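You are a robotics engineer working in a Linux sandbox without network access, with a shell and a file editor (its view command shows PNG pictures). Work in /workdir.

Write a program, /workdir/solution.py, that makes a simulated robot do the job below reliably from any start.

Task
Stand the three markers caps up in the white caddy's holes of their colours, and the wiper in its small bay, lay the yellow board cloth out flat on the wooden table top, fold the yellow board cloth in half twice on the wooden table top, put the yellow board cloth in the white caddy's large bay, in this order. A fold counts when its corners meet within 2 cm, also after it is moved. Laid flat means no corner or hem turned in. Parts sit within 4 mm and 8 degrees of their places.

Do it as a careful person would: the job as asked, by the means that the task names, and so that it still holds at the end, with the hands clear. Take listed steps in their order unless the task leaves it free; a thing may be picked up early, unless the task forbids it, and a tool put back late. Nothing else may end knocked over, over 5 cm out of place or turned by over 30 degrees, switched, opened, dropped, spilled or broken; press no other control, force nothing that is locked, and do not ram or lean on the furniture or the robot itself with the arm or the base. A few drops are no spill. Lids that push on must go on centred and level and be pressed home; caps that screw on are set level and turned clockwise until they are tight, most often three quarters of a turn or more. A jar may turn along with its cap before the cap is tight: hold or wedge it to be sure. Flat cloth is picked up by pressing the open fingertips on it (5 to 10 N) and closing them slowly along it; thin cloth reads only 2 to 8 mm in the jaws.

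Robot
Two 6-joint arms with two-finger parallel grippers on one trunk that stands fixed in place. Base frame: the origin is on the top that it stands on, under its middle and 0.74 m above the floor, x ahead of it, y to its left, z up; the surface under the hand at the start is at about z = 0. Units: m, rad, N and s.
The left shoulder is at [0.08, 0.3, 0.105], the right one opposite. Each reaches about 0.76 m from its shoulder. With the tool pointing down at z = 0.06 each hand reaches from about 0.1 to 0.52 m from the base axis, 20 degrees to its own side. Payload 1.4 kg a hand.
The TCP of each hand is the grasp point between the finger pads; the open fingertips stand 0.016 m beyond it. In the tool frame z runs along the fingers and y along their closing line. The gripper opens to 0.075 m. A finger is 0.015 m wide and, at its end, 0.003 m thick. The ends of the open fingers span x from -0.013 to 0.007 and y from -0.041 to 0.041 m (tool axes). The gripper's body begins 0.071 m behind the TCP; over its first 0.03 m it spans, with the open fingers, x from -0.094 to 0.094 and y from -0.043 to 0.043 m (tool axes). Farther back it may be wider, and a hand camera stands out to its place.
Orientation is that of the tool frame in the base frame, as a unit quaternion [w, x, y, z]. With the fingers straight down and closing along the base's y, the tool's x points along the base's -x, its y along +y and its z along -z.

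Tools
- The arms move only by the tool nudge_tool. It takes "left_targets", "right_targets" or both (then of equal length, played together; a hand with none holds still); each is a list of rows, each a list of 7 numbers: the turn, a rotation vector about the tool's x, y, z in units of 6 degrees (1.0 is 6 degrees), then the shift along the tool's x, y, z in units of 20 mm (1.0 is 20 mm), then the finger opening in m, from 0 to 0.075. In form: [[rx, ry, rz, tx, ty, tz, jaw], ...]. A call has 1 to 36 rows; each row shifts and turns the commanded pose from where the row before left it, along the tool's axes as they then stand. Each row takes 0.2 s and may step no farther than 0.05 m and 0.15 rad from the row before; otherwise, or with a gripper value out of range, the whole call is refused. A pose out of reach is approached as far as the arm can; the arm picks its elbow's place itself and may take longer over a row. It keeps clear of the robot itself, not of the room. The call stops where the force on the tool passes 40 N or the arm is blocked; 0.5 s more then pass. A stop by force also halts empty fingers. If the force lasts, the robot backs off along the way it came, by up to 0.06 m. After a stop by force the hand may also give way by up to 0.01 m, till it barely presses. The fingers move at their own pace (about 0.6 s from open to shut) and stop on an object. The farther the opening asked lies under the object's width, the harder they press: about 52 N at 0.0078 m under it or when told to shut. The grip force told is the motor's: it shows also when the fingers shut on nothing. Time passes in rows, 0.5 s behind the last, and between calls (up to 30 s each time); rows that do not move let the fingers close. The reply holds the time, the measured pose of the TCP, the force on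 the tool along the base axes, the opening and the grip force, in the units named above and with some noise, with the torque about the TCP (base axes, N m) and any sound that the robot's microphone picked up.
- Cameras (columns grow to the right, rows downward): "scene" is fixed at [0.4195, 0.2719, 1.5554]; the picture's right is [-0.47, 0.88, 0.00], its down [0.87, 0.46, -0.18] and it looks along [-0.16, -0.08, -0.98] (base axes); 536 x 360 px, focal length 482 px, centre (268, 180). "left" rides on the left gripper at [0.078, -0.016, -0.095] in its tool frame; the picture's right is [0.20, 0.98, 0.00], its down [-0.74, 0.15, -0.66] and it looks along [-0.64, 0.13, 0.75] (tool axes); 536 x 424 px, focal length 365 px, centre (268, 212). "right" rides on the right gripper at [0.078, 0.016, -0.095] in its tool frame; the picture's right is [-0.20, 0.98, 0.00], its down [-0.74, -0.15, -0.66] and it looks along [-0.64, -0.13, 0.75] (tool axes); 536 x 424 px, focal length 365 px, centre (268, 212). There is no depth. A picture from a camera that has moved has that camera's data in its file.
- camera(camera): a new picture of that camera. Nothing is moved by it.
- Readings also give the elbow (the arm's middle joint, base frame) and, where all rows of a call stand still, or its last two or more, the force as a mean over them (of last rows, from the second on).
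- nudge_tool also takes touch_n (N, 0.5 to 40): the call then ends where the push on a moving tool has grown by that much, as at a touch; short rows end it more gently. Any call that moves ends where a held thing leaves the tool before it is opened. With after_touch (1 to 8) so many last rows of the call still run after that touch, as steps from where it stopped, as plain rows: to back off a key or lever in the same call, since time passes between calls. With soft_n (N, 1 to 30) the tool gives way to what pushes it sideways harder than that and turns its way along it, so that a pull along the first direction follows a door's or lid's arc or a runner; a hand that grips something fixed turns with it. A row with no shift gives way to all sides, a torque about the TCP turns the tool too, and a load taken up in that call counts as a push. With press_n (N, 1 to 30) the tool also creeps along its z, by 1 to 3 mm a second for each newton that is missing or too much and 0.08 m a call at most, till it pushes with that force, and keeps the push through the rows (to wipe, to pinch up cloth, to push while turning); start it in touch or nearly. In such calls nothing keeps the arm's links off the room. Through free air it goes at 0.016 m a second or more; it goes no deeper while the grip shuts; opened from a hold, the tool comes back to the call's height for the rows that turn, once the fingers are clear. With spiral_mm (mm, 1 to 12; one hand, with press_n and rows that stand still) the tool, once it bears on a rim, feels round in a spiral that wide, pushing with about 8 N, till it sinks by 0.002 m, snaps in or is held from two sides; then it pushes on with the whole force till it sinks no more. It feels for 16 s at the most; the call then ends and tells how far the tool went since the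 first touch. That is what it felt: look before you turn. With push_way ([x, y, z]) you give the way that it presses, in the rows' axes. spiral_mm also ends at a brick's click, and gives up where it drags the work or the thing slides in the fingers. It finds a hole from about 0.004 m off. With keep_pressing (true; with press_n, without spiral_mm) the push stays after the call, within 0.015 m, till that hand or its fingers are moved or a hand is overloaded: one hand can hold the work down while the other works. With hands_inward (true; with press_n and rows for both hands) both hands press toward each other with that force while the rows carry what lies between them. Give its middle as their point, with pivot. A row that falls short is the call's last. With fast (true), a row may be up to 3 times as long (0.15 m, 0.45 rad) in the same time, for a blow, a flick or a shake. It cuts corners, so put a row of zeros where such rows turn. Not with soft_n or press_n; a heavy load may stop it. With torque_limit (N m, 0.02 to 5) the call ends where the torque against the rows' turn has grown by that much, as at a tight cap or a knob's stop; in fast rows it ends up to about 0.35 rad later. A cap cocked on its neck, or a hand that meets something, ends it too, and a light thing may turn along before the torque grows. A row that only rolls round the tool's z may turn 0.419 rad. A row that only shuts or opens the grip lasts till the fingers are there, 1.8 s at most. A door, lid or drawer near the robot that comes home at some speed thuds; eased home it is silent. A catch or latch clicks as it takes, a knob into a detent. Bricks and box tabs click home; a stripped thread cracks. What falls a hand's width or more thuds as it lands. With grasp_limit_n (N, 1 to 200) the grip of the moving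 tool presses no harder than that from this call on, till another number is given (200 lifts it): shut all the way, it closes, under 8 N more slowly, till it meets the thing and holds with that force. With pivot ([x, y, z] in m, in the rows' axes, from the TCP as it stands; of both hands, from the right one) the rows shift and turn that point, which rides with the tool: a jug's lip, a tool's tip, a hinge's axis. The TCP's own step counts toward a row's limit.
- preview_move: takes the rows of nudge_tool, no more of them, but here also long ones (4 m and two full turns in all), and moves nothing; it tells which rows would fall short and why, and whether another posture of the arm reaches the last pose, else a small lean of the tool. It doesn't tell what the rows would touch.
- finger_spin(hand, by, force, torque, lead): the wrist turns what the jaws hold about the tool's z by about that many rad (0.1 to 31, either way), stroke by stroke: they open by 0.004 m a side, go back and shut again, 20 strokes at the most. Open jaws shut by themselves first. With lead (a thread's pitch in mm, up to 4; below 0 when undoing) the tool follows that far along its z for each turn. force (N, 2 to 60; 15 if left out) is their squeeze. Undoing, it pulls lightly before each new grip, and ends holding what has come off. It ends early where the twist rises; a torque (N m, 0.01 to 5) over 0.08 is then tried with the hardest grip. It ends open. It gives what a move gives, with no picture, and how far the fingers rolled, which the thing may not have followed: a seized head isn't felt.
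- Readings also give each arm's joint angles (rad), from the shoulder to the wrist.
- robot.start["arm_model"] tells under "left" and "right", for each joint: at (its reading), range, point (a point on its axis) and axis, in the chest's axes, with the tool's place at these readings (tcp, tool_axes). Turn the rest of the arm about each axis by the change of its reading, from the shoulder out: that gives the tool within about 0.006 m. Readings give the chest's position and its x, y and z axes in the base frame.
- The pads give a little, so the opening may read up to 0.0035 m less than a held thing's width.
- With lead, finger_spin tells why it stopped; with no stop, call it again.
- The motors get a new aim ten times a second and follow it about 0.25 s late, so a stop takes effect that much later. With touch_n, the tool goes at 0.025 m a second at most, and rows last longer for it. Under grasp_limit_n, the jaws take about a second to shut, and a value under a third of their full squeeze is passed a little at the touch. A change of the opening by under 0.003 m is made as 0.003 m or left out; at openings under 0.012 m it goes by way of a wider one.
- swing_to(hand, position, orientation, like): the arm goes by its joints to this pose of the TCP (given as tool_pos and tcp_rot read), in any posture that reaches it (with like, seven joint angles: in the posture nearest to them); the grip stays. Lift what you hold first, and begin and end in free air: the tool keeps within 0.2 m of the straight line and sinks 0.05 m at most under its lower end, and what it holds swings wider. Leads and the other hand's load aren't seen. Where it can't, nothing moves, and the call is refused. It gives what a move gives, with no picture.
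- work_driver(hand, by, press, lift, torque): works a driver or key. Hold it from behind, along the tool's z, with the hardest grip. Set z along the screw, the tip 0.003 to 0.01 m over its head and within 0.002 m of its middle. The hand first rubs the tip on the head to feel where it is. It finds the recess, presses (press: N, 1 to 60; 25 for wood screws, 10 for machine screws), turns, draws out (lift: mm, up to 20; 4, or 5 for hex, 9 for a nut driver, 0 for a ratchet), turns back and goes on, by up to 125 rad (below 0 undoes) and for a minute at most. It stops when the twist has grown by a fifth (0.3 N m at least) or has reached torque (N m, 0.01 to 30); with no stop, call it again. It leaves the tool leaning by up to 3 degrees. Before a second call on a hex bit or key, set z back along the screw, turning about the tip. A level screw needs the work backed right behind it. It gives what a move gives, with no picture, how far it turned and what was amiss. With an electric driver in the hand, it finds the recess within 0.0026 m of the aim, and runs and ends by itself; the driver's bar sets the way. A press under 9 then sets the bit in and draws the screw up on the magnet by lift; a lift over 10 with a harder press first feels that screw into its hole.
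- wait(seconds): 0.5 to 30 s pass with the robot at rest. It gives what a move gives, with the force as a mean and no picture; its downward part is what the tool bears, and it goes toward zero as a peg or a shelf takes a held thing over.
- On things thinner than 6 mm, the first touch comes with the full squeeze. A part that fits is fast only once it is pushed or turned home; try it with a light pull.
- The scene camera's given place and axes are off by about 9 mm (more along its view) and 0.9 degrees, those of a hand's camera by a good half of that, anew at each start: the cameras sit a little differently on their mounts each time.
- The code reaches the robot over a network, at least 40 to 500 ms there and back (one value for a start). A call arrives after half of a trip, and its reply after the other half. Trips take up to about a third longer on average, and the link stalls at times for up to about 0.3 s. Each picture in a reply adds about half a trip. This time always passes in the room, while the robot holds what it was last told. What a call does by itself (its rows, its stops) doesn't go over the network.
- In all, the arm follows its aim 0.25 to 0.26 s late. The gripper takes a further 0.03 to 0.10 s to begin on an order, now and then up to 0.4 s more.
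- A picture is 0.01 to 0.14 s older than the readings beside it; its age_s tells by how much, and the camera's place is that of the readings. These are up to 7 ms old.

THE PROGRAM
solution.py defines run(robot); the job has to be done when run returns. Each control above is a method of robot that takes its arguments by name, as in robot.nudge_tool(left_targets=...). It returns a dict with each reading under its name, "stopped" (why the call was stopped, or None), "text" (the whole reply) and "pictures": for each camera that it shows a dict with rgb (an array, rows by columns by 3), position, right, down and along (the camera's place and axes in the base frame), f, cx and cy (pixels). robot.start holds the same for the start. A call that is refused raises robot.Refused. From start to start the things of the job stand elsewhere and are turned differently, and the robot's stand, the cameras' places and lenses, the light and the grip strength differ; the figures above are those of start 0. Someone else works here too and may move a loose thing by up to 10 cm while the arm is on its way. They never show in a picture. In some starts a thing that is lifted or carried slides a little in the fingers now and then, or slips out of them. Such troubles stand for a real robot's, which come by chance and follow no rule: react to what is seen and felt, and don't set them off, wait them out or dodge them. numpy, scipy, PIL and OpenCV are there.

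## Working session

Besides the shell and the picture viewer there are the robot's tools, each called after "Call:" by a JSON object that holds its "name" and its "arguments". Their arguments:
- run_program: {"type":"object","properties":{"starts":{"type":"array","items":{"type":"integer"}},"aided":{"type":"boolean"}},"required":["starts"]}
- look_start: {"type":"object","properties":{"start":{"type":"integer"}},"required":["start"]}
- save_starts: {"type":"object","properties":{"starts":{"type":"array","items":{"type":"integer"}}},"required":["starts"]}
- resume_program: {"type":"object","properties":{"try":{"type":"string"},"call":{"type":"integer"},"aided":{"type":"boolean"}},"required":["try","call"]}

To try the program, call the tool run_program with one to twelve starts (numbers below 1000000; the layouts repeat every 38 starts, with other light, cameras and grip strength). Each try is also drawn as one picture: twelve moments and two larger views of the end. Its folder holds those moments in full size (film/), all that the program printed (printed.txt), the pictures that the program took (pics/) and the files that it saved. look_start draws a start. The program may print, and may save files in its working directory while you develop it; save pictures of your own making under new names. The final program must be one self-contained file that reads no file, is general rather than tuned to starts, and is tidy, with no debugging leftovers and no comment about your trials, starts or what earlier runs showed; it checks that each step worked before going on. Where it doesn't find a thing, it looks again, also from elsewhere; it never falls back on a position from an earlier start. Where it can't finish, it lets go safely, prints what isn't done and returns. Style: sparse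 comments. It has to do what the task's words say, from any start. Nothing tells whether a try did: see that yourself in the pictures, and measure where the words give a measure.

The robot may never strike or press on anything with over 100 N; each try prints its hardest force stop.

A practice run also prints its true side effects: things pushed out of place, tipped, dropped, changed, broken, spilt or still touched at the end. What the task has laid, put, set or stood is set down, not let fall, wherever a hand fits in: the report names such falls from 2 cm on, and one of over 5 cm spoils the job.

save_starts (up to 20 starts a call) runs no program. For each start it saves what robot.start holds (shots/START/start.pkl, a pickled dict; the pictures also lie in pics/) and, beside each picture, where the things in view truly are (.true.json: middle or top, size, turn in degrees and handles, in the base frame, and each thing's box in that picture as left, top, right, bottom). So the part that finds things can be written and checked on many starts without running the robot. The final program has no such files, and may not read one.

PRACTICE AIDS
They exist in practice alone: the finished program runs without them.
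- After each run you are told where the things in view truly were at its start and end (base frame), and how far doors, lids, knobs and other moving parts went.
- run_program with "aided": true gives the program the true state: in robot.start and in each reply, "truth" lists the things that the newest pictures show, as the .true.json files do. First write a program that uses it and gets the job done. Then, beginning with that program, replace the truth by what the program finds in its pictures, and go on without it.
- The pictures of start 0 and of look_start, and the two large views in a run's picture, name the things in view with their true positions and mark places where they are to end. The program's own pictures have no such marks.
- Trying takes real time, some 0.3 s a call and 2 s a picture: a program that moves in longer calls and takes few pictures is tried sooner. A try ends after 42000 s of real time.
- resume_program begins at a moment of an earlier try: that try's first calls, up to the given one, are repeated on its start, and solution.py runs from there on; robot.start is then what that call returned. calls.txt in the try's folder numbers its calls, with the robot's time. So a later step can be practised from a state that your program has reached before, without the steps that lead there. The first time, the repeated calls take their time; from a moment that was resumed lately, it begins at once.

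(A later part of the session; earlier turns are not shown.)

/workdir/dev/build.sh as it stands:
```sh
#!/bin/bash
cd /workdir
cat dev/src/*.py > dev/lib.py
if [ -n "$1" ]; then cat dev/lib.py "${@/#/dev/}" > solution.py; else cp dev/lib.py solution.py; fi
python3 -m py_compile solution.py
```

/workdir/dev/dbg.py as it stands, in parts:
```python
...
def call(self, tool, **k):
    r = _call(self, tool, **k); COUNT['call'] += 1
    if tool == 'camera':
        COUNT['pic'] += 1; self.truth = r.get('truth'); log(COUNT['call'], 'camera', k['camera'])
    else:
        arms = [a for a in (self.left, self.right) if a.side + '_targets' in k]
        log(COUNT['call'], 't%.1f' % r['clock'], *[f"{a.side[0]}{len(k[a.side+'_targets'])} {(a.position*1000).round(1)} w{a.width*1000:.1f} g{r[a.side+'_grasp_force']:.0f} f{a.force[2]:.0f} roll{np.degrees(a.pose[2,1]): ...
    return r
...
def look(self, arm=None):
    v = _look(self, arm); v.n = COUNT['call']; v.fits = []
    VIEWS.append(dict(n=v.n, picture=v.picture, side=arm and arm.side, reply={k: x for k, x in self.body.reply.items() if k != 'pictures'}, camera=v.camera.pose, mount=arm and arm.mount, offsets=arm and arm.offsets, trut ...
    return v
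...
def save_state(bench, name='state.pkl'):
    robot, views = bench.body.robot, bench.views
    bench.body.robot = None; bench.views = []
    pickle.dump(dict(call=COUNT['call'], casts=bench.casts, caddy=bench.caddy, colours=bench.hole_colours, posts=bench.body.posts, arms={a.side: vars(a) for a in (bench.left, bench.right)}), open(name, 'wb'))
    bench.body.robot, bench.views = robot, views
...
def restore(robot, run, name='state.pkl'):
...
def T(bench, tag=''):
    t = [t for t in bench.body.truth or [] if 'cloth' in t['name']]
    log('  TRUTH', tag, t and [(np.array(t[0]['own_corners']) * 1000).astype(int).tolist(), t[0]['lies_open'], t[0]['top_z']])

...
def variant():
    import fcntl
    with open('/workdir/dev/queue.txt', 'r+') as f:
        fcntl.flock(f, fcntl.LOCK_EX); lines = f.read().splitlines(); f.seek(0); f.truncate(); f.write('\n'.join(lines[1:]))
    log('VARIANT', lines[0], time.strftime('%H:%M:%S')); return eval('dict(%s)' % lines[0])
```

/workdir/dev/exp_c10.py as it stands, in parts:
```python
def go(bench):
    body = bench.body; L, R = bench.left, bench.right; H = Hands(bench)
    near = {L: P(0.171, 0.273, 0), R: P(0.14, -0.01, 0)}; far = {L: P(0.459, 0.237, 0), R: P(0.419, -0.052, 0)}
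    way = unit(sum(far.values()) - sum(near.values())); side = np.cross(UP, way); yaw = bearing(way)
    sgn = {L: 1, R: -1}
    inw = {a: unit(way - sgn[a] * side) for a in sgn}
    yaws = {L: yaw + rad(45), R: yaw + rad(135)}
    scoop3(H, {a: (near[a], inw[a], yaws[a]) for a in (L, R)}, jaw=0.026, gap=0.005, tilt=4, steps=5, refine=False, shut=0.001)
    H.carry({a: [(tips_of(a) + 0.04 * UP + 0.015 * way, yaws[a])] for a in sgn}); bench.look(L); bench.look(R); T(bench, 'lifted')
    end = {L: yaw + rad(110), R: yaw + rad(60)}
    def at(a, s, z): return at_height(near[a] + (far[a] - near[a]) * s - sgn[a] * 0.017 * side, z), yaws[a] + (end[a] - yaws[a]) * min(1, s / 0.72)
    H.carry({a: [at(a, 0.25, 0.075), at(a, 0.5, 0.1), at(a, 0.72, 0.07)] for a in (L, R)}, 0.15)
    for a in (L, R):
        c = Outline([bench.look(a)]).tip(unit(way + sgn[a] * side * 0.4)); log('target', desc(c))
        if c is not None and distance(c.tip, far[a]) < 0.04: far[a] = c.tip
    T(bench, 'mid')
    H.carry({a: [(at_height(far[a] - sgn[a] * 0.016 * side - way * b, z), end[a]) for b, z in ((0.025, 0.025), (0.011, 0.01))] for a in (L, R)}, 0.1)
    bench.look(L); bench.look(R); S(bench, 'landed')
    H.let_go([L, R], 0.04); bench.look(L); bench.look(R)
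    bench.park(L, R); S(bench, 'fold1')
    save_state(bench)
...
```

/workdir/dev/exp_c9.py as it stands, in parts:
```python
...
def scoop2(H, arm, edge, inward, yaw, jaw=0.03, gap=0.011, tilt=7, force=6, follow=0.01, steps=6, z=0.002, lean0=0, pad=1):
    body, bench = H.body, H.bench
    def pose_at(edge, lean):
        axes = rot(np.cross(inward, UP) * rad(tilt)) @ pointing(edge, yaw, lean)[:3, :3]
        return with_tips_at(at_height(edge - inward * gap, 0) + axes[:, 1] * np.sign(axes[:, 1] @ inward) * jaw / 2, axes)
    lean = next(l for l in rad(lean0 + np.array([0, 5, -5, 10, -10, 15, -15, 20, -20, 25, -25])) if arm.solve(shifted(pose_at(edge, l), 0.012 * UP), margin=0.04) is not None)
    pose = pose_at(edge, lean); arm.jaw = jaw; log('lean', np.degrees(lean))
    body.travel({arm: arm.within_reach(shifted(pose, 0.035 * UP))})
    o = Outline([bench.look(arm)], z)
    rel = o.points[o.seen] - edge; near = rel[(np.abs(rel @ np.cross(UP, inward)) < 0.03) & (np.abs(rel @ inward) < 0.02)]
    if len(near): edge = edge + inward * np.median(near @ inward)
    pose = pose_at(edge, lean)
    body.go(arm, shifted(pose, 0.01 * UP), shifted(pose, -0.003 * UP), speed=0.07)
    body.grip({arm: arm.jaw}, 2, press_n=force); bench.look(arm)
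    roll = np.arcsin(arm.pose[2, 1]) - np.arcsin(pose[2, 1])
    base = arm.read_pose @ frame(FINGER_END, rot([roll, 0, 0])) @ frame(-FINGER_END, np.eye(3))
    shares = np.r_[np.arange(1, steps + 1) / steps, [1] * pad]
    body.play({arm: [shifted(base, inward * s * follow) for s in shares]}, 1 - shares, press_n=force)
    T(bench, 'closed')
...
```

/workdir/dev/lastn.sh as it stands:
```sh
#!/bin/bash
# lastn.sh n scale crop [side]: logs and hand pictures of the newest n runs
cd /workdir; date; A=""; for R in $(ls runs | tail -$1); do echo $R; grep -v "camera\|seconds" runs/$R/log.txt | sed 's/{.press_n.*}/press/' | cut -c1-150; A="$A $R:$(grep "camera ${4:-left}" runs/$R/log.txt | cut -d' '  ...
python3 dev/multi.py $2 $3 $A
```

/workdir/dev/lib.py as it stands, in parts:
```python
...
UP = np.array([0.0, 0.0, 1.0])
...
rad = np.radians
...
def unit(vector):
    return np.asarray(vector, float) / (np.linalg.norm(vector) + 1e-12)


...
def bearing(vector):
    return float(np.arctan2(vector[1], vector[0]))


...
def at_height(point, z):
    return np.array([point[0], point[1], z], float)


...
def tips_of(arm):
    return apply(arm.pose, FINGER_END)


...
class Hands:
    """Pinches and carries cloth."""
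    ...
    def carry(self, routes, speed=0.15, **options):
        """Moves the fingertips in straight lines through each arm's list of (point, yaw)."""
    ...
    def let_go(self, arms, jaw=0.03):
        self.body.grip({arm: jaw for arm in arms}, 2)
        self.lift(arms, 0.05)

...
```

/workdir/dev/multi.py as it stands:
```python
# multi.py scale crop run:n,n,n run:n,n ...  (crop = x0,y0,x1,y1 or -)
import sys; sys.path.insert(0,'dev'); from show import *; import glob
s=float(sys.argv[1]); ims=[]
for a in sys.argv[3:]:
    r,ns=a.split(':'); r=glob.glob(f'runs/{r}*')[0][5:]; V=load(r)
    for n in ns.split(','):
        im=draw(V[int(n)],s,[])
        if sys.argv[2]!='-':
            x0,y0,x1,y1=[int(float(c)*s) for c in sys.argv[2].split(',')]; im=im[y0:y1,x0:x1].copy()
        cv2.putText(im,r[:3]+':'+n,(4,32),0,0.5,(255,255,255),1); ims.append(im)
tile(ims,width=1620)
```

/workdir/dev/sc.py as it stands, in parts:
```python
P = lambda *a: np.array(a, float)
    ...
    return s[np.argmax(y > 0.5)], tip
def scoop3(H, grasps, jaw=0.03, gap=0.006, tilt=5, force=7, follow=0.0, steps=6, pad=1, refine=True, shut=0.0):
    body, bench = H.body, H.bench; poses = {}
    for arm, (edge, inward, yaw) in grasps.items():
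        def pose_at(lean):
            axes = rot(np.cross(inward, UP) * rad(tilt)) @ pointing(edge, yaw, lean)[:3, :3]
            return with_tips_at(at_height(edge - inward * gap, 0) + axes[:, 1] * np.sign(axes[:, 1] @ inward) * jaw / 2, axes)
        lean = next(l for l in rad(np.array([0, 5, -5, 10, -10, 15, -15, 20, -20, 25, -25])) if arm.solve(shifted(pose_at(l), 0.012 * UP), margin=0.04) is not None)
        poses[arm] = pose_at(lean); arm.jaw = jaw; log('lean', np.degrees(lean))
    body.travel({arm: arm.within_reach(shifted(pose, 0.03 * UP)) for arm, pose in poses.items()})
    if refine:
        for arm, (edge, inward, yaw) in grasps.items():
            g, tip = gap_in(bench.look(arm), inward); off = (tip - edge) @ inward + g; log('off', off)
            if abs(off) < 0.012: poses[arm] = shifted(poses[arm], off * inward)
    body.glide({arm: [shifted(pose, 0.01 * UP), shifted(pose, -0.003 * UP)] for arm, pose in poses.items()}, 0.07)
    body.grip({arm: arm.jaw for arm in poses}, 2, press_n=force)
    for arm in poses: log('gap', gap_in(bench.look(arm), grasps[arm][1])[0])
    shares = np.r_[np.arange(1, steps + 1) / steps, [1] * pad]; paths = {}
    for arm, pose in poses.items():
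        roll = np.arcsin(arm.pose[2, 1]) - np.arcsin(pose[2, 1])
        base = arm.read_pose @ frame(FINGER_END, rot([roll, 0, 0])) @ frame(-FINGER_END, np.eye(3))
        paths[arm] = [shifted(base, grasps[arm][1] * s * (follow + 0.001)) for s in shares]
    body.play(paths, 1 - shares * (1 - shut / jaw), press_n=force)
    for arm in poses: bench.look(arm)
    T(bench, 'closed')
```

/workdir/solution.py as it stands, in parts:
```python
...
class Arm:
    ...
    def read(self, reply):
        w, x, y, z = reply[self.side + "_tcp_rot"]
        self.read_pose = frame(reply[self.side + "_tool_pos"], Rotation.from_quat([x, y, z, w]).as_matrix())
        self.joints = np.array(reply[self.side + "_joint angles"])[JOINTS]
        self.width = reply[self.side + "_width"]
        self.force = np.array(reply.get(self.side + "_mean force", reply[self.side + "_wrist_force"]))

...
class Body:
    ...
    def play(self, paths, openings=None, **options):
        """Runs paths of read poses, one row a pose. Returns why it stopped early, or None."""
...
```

```bash
cd /workdir; dev/lastn.sh 1 1.1 140,40,380,260 '[lr]'; tail -1 runs/$(ls runs | tail -1)/calls.txt
```

```text
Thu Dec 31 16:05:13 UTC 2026
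039_start3
lean 0.0
lean 0.0
185 t404.9 l19 [177.2 269.6  46.6] w25.9 f2 roll-4.0 r19 [139.5  -0.5  48.2] w26.1 f1 roll-4.3   
186 t406.7 l4 [176.6 269.5  16. ] w25.9 f7 roll-3.8 r4 [143.9  -4.3  17.3] w26.1 f7 roll-4.1   
187 t408.0 l2 [176.5 269.4  16. ] w25.9 f7 roll-3.8 r2 [144.3  -4.4  17.3] w26.1 f7 roll-4.1 press  
gap 0.007199999999999995
gap 0.008399999999999994
190 t417.3 l6 [179.2 264.2  15.5] w1.7 f9 roll-5.7 r6 [150.5   2.1  16.9] w1.7 f8 roll-6.0 press  
  TRUTH closed [[[454, 244, 1], [416, -46, 6], [152, 3, 1], [174, 262, 1]], 0.99, 0.012]
193 t420.2 l3 [191.9 260.6  47.7] w1.7 f-1 roll0.6 r3 [164.2  -1.2  42.2] w1.6 f-1 roll1.5   
  TRUTH lifted [[[453, 244, 1], [416, -46, 6], [164, 0, 26], [187, 260, 33]], 0.94, 0.042]
196 t425.0 l11 [375.4 236.1  84.7] w1.7 f-2 roll0.3 r11 [345.1 -20.8  84.9] w1.3 f-2 roll0.5   
target None
target (array([417, -51]), 'in', 127, 'angle', 90)
  TRUTH mid [[[453, 244, 1], [416, -46, 6], [342, -14, 72], [373, 237, 72]], 0.52, 0.087]
199 t428.5 l6 [444.7 229.7  28.6] w1.7 f-1 roll0.3 r6 [410.  -33.3  25.8] w1.3 f1 roll0.4   
  TRUTH landed [[[455, 244, 1], [416, -46, 6], [409, -25, 14], [443, 230, 16]], 0.47, 0.026]
203 t432.0 l2 [447.4 236.6  28.2] w39.7 f-0 roll-0.3 r2 [407.3 -44.3  26.7] w40.3 f-0 roll-0.3   
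204 t433.6 l3 [448.2 237.7  73.5] w39.7 f-2 roll0.1 r3 [406.8 -45.7  70.6] w40.3 f-2 roll-0.8   
207 t438.1 l11 [200.8 440.6 143.4] w74.7 f1 roll0.0 r11 [ 260.9 -282.5  140.8] w75.0 f3 roll0.1   
  TRUTH fold1 [[[456, 243, 1], [411, -44, 6], [426, -38, 2], [456, 227, 13]], 0.5, 0.016]
208 438.6 s camera
```

View /workdir/view/a.png

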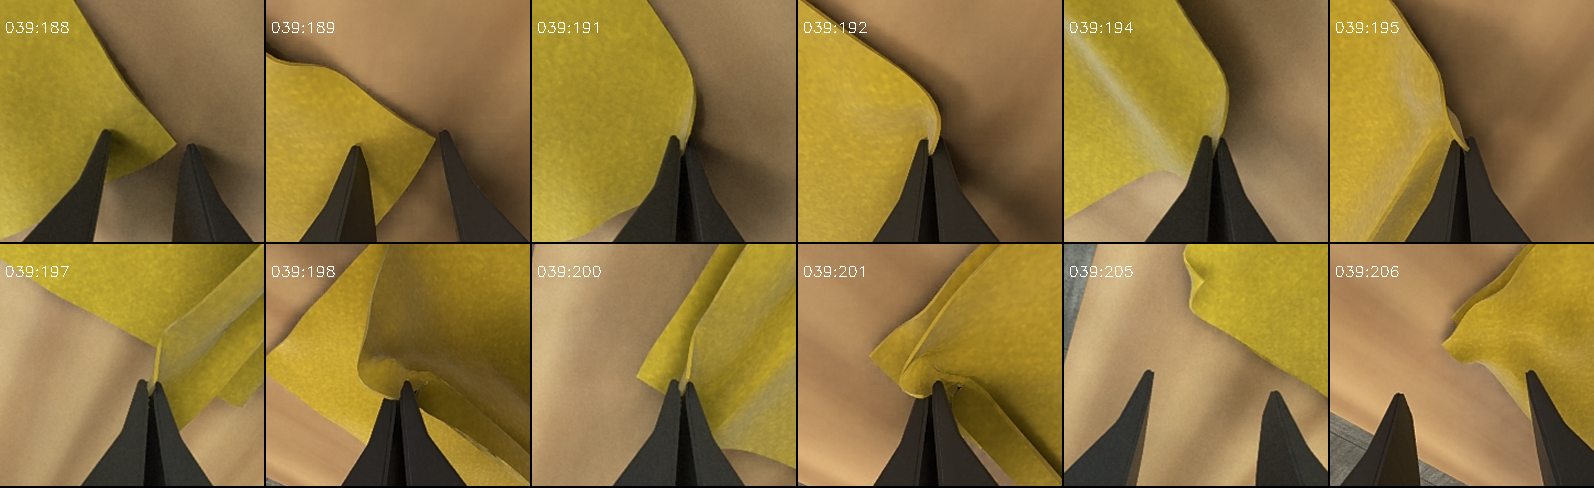

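```bash
cd /workdir
python3 - <<'E'
import re
s=open('dev/dbg.py').read()
s=s.replace("w{a.width*1000:.1f} f","w{a.width*1000:.1f} g{r[a.side+'_grasp_force']:.0f} f"); open('dev/dbg.py','w').write(s)
s=open('dev/sc.py').read()
s=s.replace("shots=False","shut=0.0").replace("body.play(paths, 1 - shares, press_n=force)","body.play(paths, 1 - shares * (1 - shut / jaw), press_n=force)"); open('dev/sc.py','w').write(s)
s=open('dev/exp_c10.py').read()
s=s.replace("steps=5, refine=False)","steps=5, refine=False, shut=0.001)").replace("sgn[a] * 0.012 * side","sgn[a] * 0.017 * side").replace("sgn[a] * 0.011 * side","sgn[a] * 0.016 * side"); open('dev/exp_c10.py','w').write(s)
E
dev/build.sh dbg.py sc.py exp_c10.py; grep -c "shut=0.001" solution.py
```

```text
1
```

Call:
{"name": "resume_program", "arguments": {"try": "024_start3", "call": 183, "aided": true}}

```text
start 3: the program ran to its end; ended at 439 s after 25 calls; force stops 0; side effects: none; picture: runs/040_start3/film.png
truly, at the start (base frame, m): red board marker middle [0.311, 0.286, 0.01], turned 88.0 degrees; green board marker middle [0.401, 0.379, 0.01], turned 79.0 degrees; blue board marker middle [0.386, 0.459, 0.01], turned 90.0 degrees; orange board wiper middle [0.406, 0.526, 0.015], turned -180.0 degrees; yellow board cloth middle [0.189, 0.436, 0.018], its own corners [[0.189, 0.353, 0.001], [0.083, 0.466, 0.002], [0.147, 0.486, 0.019], [0.291, 0.414, 0.001]], 29% lying open; wooden table top top [0.151, 0.035, 0.0], turned 90.0 degrees; white caddy's large bay top [0.36, 0.665, 0.005], turned 90.0 degrees; white caddy middle [0.303, 0.665, 0.025], turned 90.0 degrees; blue t-shirt middle [0.267, -0.162, 0.025], its own corners (two of the hem, then the upper outer ends) [[0.353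, -0.161, 0.002], [0.269, -0.129, 0.014], [0.29, -0.261, 0.001], [0.283, -0.088, 0.001]], the middle of its top edge [0.201, -0.249, 0.003], 19% lying open; folded blue t-shirt middle [0.315, -0.532, 0.031], turned 91.0 degrees; folded blue t-shirt middle [0.307, -0.537, 0.01], turned 89.0 degrees
truly, at the end (base frame, m): red board marker middle [0.173, 0.606, 0.072], turned 4.0 degrees; green board marker middle [0.173, 0.664, 0.072], turned -3.0 degrees; blue board marker middle [0.172, 0.727, 0.072], turned 3.0 degrees; orange board wiper middle [0.228, 0.666, 0.02], turned -90.0 degrees; yellow board cloth middle [0.372, 0.106, 0.003], its own corners [[0.457, 0.241, 0.001], [0.416, -0.048, 0.006], [0.425, -0.034, 0.015], [0.452, 0.229, 0.012]], 50% lying open; wooden table top top [0.151, 0.035, 0.0], turned 90.0 degrees; white caddy's large bay top [0.36, 0.665, 0.005], turned 90.0 degrees; blue t-shirt middle [0.267, -0.162, 0.025], its own corners (two of the hem, then the upper outer ends) [[0.353, -0.161, 0.002], [0.269, -0.129, 0.014], [0.29, -0.261, 0.001], [0.283, -0.088, 0.001]], the middle of its top edge [0.201, -0.249, 0.003], 19% lying open; white caddy middle [0.304, 0.665, 0.025], turned 90.0 degrees; folded blue t-shirt middle [0.315, -0.532, 0.031], turned 91.0 degrees; folded blue t-shirt middle [0.307, -0.537, 0.01], turned 89.0 degrees
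```

```bash
cd /workdir; dev/lastn.sh 1 1.1 140,40,380,260 '[lr]'; tail -1 runs/$(ls runs | tail -1)/calls.txt
```

```text
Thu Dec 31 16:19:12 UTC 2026
040_start3
lean 0.0
lean 0.0
185 t404.9 l19 [177.1 269.9  46.9] w25.9 g0 f2 roll-4.0 r19 [140.   -0.2  48.6] w26.1 g0 f1 roll-4.2   
186 t406.7 l4 [176.6 269.4  16.1] w25.9 g0 f8 roll-3.8 r4 [143.5  -4.3  17.2] w26.1 g0 f8 roll-4.0   
187 t408.0 l2 [176.5 269.2  16. ] w26.0 g0 f8 roll-3.8 r2 [143.4  -4.3  17.3] w26.1 g0 f8 roll-4.0 press  
gap 0.007199999999999995
gap 0.0077999999999999944
190 t417.4 l6 [178.9 264.3  15.5] w1.7 g58 f9 roll-5.4 r6 [148.5   1.1  16.9] w1.6 g58 f8 roll-5.7 press  
  TRUTH closed [[[452, 241, 1], [414, -48, 6], [150, 1, 1], [174, 262, 1]], 0.99, 0.012]
193 t420.3 l3 [191.6 261.   47.6] w1.7 g58 f-1 roll0.3 r3 [162.7  -1.8  41.6] w1.5 g58 f-1 roll1.1   
  TRUTH lifted [[[452, 241, 1], [414, -48, 6], [163, -1, 25], [186, 260, 33]], 0.94, 0.042]
196 t425.0 l11 [375.3 232.8  85.1] w1.7 g58 f0 roll0.1 r11 [345.  -19.8  85.4] w1.3 g58 f-2 roll0.2   
target None
target (array([415, -50]), 'in', 128, 'angle', 93)
  TRUTH mid [[[453, 241, 1], [414, -48, 6], [342, -15, 72], [373, 234, 72]], 0.52, 0.084]
199 t428.6 l6 [443.6 226.5  28.4] w1.7 g58 f-1 roll0.1 r6 [408.  -31.4  26.6] w1.3 g58 f-1 roll0.1   
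  TRUTH landed [[[456, 241, 1], [416, -47, 6], [405, -26, 14], [442, 228, 16]], 0.47, 0.026]
203 t432.1 l2 [447.1 227.1  28.6] w39.7 g0 f-0 roll-0.3 r2 [408.3 -31.6  26.9] w40.3 g0 f0 roll0.1   
204 t433.7 l3 [447.  228.9  73.3] w39.7 g0 f-1 roll0.2 r3 [407.7 -33.9  69.4] w40.3 g0 f-2 roll-0.7   
207 t438.4 l11 [199.5 439.9 143.1] w74.7 g0 f2 roll0.0 r11 [ 258.9 -282.   140.4] w75.0 g0 f2 roll0.3   
  TRUTH fold1 [[[457, 241, 1], [416, -48, 6], [425, -34, 15], [452, 229, 12]], 0.5, 0.017]
208 438.8 s camera
```

View /workdir/view/a.png

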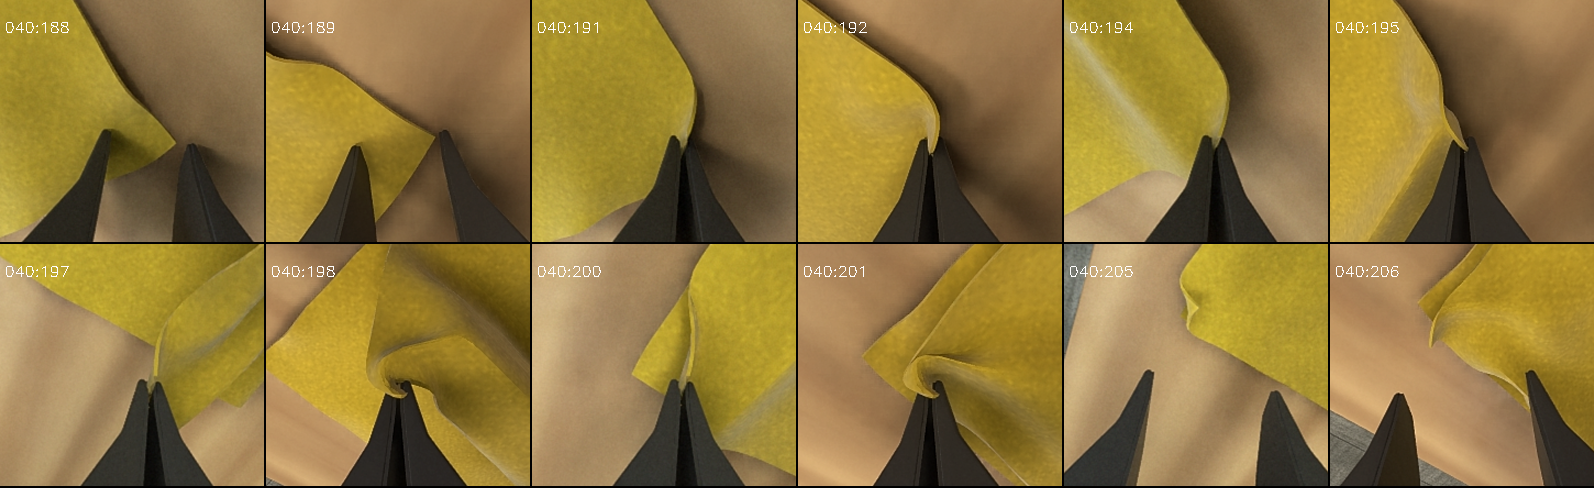

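```bash
cd /workdir; python3 - <<'E'
s=open('dev/sc.py').read()
s=s.replace("shut=0.0)","shut=0.0, lean0=0, **opt)").replace("(1 - shut / jaw), press_n=force)","(1 - shut / jaw), press_n=force, **opt)").replace("rad(np.array([0, 5,","rad(lean0 + np.array([0, 5,"); open('dev/sc.py','w').write(s)
E
cat > dev/exp_c10.py <<'E'
def go(bench):
    body = bench.body; L, R = bench.left, bench.right; H = Hands(bench); v = variant()
    near = {L: P(0.171, 0.273, 0), R: P(0.14, -0.01, 0)}; far = {L: P(0.459, 0.237, 0), R: P(0.419, -0.052, 0)}
    way = unit(sum(far.values()) - sum(near.values())); side = np.cross(UP, way); yaw = bearing(way)
    sgn = {L: 1, R: -1}; IN = v.pop('IN', 0)
    if IN:
        inw = {a: way for a in sgn}; yaws = end = {L: yaw - np.pi / 2, R: yaw + np.pi / 2}; inset = IN + 0.002
    else:
        inw = {a: unit(way - sgn[a] * side) for a in sgn}; inset = 0.015
        yaws = {L: yaw + rad(45), R: yaw + rad(135)}; end = {L: yaw + rad(110), R: yaw + rad(60)}
    scoop3(H, {a: (near[a] - sgn[a] * IN * side, inw[a], yaws[a]) for a in (L, R)}, tilt=4, refine=bool(IN), **v)
    H.carry({a: [(tips_of(a) + 0.04 * UP + 0.015 * way, yaws[a])] for a in sgn}); bench.look(L); bench.look(R); T(bench, 'lifted')
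    def at(a, s, z): return at_height(near[a] + (far[a] - near[a]) * s - sgn[a] * inset * side, z), yaws[a] + (end[a] - yaws[a]) * min(1, s / 0.72)
    H.carry({a: [at(a, 0.25, 0.075), at(a, 0.5, 0.1), at(a, 0.72, 0.07)] + [(at_height(far[a] - sgn[a] * inset * side - way * b, z), end[a]) for b, z in ((0.028, 0.025), (0.014, 0.01))] for a in (L, R)}, 0.13)
    T(bench, 'landed')
    H.let_go([L, R], 0.04); bench.look(L); bench.look(R); T(bench, 'fold1')
    save_state(bench)
@guarded
def run(robot):
    go(restore(robot, '024_start3'))
E
cat > dev/queue.txt <<'E'
jaw=0.026,gap=0.005,steps=5,shut=0.0025
IN=0.04,jaw=0.03,gap=0.005,steps=6
E
dev/build.sh dbg.py sc.py exp_c10.py
```

```text
(no output)
```

Call:
{"name": "resume_program", "arguments": {"try": "024_start3", "call": 183, "aided": true}}

```text
start 3: the program ran to its end; ended at 425 s after 17 calls; force stops 0; side effects: none; picture: runs/041_start3/film.png
truly, at the start (base frame, m): red board marker middle [0.311, 0.286, 0.01], turned 88.0 degrees; green board marker middle [0.401, 0.379, 0.01], turned 79.0 degrees; blue board marker middle [0.386, 0.459, 0.01], turned 90.0 degrees; orange board wiper middle [0.406, 0.526, 0.015], turned -180.0 degrees; yellow board cloth middle [0.189, 0.436, 0.018], its own corners [[0.189, 0.353, 0.001], [0.083, 0.466, 0.002], [0.147, 0.486, 0.019], [0.291, 0.414, 0.001]], 29% lying open; wooden table top top [0.151, 0.035, 0.0], turned 90.0 degrees; white caddy's large bay top [0.36, 0.665, 0.005], turned 90.0 degrees; white caddy middle [0.303, 0.665, 0.025], turned 90.0 degrees; blue t-shirt middle [0.267, -0.162, 0.025], its own corners (two of the hem, then the upper outer ends) [[0.353, -0.161, 0.002], [0.269, -0.129, 0.014], [0.29,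 -0.261, 0.001], [0.283, -0.088, 0.001]], the middle of its top edge [0.201, -0.249, 0.003], 19% lying open; folded blue t-shirt middle [0.315, -0.532, 0.031], turned 91.0 degrees; folded blue t-shirt middle [0.307, -0.537, 0.01], turned 89.0 degrees
truly, at the end (base frame, m): red board marker middle [0.173, 0.606, 0.072], turned 4.0 degrees; green board marker middle [0.173, 0.664, 0.072], turned -3.0 degrees; blue board marker middle [0.172, 0.727, 0.072], turned 3.0 degrees; orange board wiper middle [0.228, 0.666, 0.02], turned -90.0 degrees; yellow board cloth middle [0.373, 0.106, 0.003], its own corners [[0.452, 0.243, 0.001], [0.421, -0.046, 0.005], [0.433, -0.032, 0.014], [0.45, 0.234, 0.012]], 50% lying open; wooden table top top [0.151, 0.035, 0.0], turned 90.0 degrees; white caddy's large bay top [0.36, 0.665, 0.005], turned 90.0 degrees; blue t-shirt middle [0.267, -0.162, 0.025], its own corners (two of the hem, then the upper outer ends) [[0.353, -0.161, 0.002], [0.269, -0.129, 0.014], [0.29, -0.261, 0.001], [0.283, -0.088, 0.001]], the middle of its top edge [0.201, -0.249, 0.003], 19% lying open
```

Call:
{"name": "resume_program", "arguments": {"try": "024_start3", "call": 183, "aided": true}}

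```text
start 3: the program ran to its end; ended at 424 s after 19 calls; force stops 0; side effects: none; picture: runs/042_start3/film.png
truly, at the start (base frame, m): red board marker middle [0.311, 0.286, 0.01], turned 88.0 degrees; green board marker middle [0.401, 0.379, 0.01], turned 79.0 degrees; blue board marker middle [0.386, 0.459, 0.01], turned 90.0 degrees; orange board wiper middle [0.406, 0.526, 0.015], turned -180.0 degrees; yellow board cloth middle [0.189, 0.436, 0.018], its own corners [[0.189, 0.353, 0.001], [0.083, 0.466, 0.002], [0.147, 0.486, 0.019], [0.291, 0.414, 0.001]], 29% lying open; wooden table top top [0.151, 0.035, 0.0], turned 90.0 degrees; white caddy's large bay top [0.36, 0.665, 0.005], turned 90.0 degrees; white caddy middle [0.303, 0.665, 0.025], turned 90.0 degrees; blue t-shirt middle [0.267, -0.162, 0.025], its own corners (two of the hem, then the upper outer ends) [[0.353, -0.161, 0.002], [0.269, -0.129, 0.014], [0.29, -0.261, 0.001], [0.283, -0.088, 0.001]], the middle of its top edge [0.201, -0.249, 0.003], 19% lying open; folded blue t-shirt middle [0.315, -0.532, 0.031], turned 91.0 degrees; folded blue t-shirt middle [0.307, -0.537, 0.01], turned 89.0 degrees
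truly, at the end (base frame, m): red board marker middle [0.173, 0.606, 0.072], turned 4.0 degrees; green board marker middle [0.173, 0.664, 0.072], turned -3.0 degrees; blue board marker middle [0.172, 0.727, 0.072], turned 3.0 degrees; orange board wiper middle [0.228, 0.666, 0.02], turned -90.0 degrees; yellow board cloth middle [0.293, 0.115, 0.001], its own corners [[0.458, 0.242, 0.001], [0.416, -0.049, 0.006], [0.135, -0.012, 0.004], [0.165, 0.274, 0.001]], 99% lying open; wooden table top top [0.151, 0.035, 0.0], turned 90.0 degrees; white caddy's large bay top [0.36, 0.665, 0.005], turned 90.0 degrees; blue t-shirt middle [0.267, -0.162, 0.025], its own corners (two of the hem, then the upper outer ends) [[0.353, -0.161, 0.002], [0.269, -0.129, 0.014], [0.29, -0.261, 0.001], [0.283, -0.088, 0.001]], the middle of its top edge [0.201, -0.249, 0.003], 19% lying open; white caddy middle [0.304, 0.665, 0.025], turned 90.0 degrees
```

```bash
cd /workdir; dev/lastn.sh 2 0.83 140,20,380,260 '[lr]' | grep -v "^lean"
```

```text
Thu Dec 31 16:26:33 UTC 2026
041_start3
VARIANT jaw=0.026,gap=0.005,steps=5,shut=0.0025 16:21:24
185 t404.9 l19 [176.9 268.9  47.4] w25.9 g0 f1 roll-4.0 r19 [140.   -0.4  48.5] w26.1 g0 f1 roll-4.2   
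186 t406.7 l4 [176.4 270.3  16. ] w25.9 g0 f7 roll-3.8 r4 [144.5  -4.4  17.3] w26.1 g0 f6 roll-4.0   
187 t408.0 l2 [176.4 270.2  15.8] w25.9 g0 f9 roll-3.8 r2 [144.2  -4.3  17.2] w26.1 g0 f8 roll-4.0 press  
gap 0.007499999999999993
gap 0.008699999999999992
190 t412.4 l6 [178.3 265.8  15.5] w2.6 g4 f10 roll-5.4 r6 [148.8   1.2  16.9] w2.6 g4 f8 roll-5.9 press  
  TRUTH closed [[[452, 243, 1], [416, -46, 7], [149, 2, 1], [173, 264, 2]], 0.99, 0.012]
193 t415.3 l3 [191.8 262.   48.2] w2.5 g4 f-0 roll0.3 r3 [162.4  -2.   42.3] w2.5 g4 f-0 roll1.5   
  TRUTH lifted [[[452, 243, 1], [416, -46, 6], [161, -1, 25], [186, 262, 34]], 0.95, 0.043]
196 t420.7 l15 [440.8 230.5  25.3] w2.5 g4 f-0 roll0.5 r15 [409.8 -36.   28.1] w2.2 g2 f-2 roll-0.0   
  TRUTH landed [[[452, 243, 1], [416, -46, 6], [161, -1, 25], [186, 262, 34]], 0.95, 0.043]
197 t422.3 l2 [441.2 230.6  24.7] w39.5 g0 f-0 roll0.3 r2 [411.  -36.9  27.7] w40.2 g0 f-1 roll-0.0   
198 t423.8 l3 [441.4 230.2  68.6] w39.5 g0 f-2 roll0.3 r3 [410.2 -36.6  70.7] w40.2 g0 f-2 roll-0.3   
  TRUTH fold1 [[[452, 243, 1], [421, -46, 5], [433, -32, 14], [450, 234, 12]], 0.5, 0.017]
042_start3
VARIANT IN=0.04,jaw=0.03,gap=0.005,steps=6 16:25:14
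185 t404.8 l22 [187.  244.  124.8] w29.5 g0 f1 roll4.7 r22 [191.4  -0.1 130.2] w30.7 g0 f-2 roll-3.3   left hand out of reach, approached as far as th
off -0.00047592068669346024
off 0.019581826806701015
188 t407.5 l11 [185.8 244.9 123.3] w29.5 g0 f-1 roll4.6 r11 [190.9  -1.3 129.4] w30.7 g0 f-2 roll-3.5  stopped in row 2 (left hand): the arm was block
189 t408.8 l2 [185.9 245.1 119.2] w29.5 g0 f2 roll4.5 r2 [190.8  -0.7 125. ] w30.7 g0 f2 roll-3.4 press  
gap -0.004800000000000002
gap -0.015
192 t413.1 l7 [188.8 243.6  93.8] w0.0 g45 f0 roll4.2 r7 [194.    0.5  99. ] w0.0 g45 f1 roll-3.9 press  
  TRUTH closed [[[458, 242, 1], [416, -49, 6], [135, -12, 4], [165, 274, 1]], 0.99, 0.011]
195 t416.0 l4 [200.7 243.2 125.9] w0.0 g45 f-3 roll-0.1 r4 [201.   -2.4 123.9] w0.0 g44 f-2 roll-0.4   right hand out of reach, approached as far as t
  TRUTH lifted [[[458, 242, 1], [416, -49, 6], [135, -12, 4], [165, 274, 1]], 0.99, 0.011]
198 t418.4 l13 [200.8 243.5 125.9] w0.0 g45 f-1 roll-0.1 r13 [200.7  -3.2 124.5] w0.0 g45 f0 roll-0.3  stopped in row 1 (left hand): the arm was block
  TRUTH landed [[[458, 242, 1], [416, -49, 6], [135, -12, 4], [165, 274, 1]], 0.99, 0.011]
199 t420.0 l2 [200.8 243.4 125.9] w40.0 g0 f-0 roll-0.2 r2 [200.5  -2.9 124.6] w40.0 g0 f-1 roll-0.3   
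200 t422.0 l4 [196.7 245.  173.5] w40.0 g0 f2 roll13.7 r4 [200.5  -4.8 173. ] w40.0 g0 f0 roll-1.7   
  TRUTH fold1 [[[458, 242, 1], [416, -49, 6], [135, -12, 4], [165, 274, 1]], 0.99, 0.011]
```

View /workdir/view/a.png

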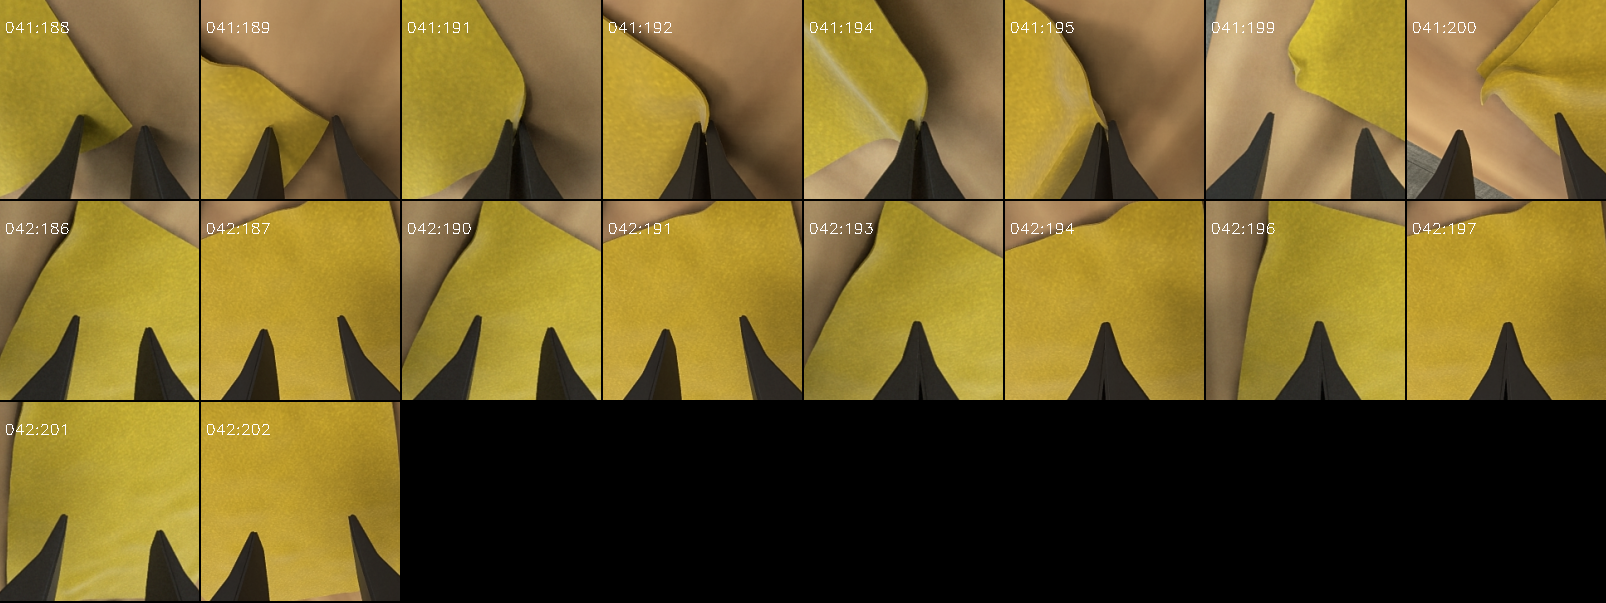

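```bash
cd /workdir; ls; ls dev dev/src; wc -l dev/src/*.py
```

```text
__pycache__
dev
pics
runs
shots
solution.py
start0
view
dev:
build.sh
cal3.pkl
caldata.pkl
dbg.py
dry.py
dryrun.sh
edge.py
exp_c1.py
exp_c10.py
exp_c2.py
exp_c3.py
exp_c4.py
exp_c5.py
exp_c6.py
exp_c7.py
exp_c8.py
exp_c9.py
exp_c9_carry.py
exp_cal.py
exp_grasp.py
exp_p.py
exp_parts.py
exp_r.py
exp_w.py
geo1.py
geo2.py
geo3.py
kin.py
last.sh
lastn.sh
lib.py
mont.py
multi.py
ov.py
poses.pkl
poses2.pkl
queue.txt
sc.py
sheet.py
show.py
src
t1.py
t10.py
t11.py
t12.py
t13.py
t2.py
t3.py
t4.py
t5.py
t6.py
t7.py
t8.py
t9.py

dev/src:
a_base.py
b_motion.py
c_vision.py
d_things.py
e_calibration.py
f_bench.py
g_parts.py
h_outline.py
i_cloth.py
  201 dev/src/a_base.py
  121 dev/src/b_motion.py
  216 dev/src/c_vision.py
  218 dev/src/d_things.py
   64 dev/src/e_calibration.py
  103 dev/src/f_bench.py
  176 dev/src/g_parts.py
   56 dev/src/h_outline.py
  118 dev/src/i_cloth.py
 1273 total
```

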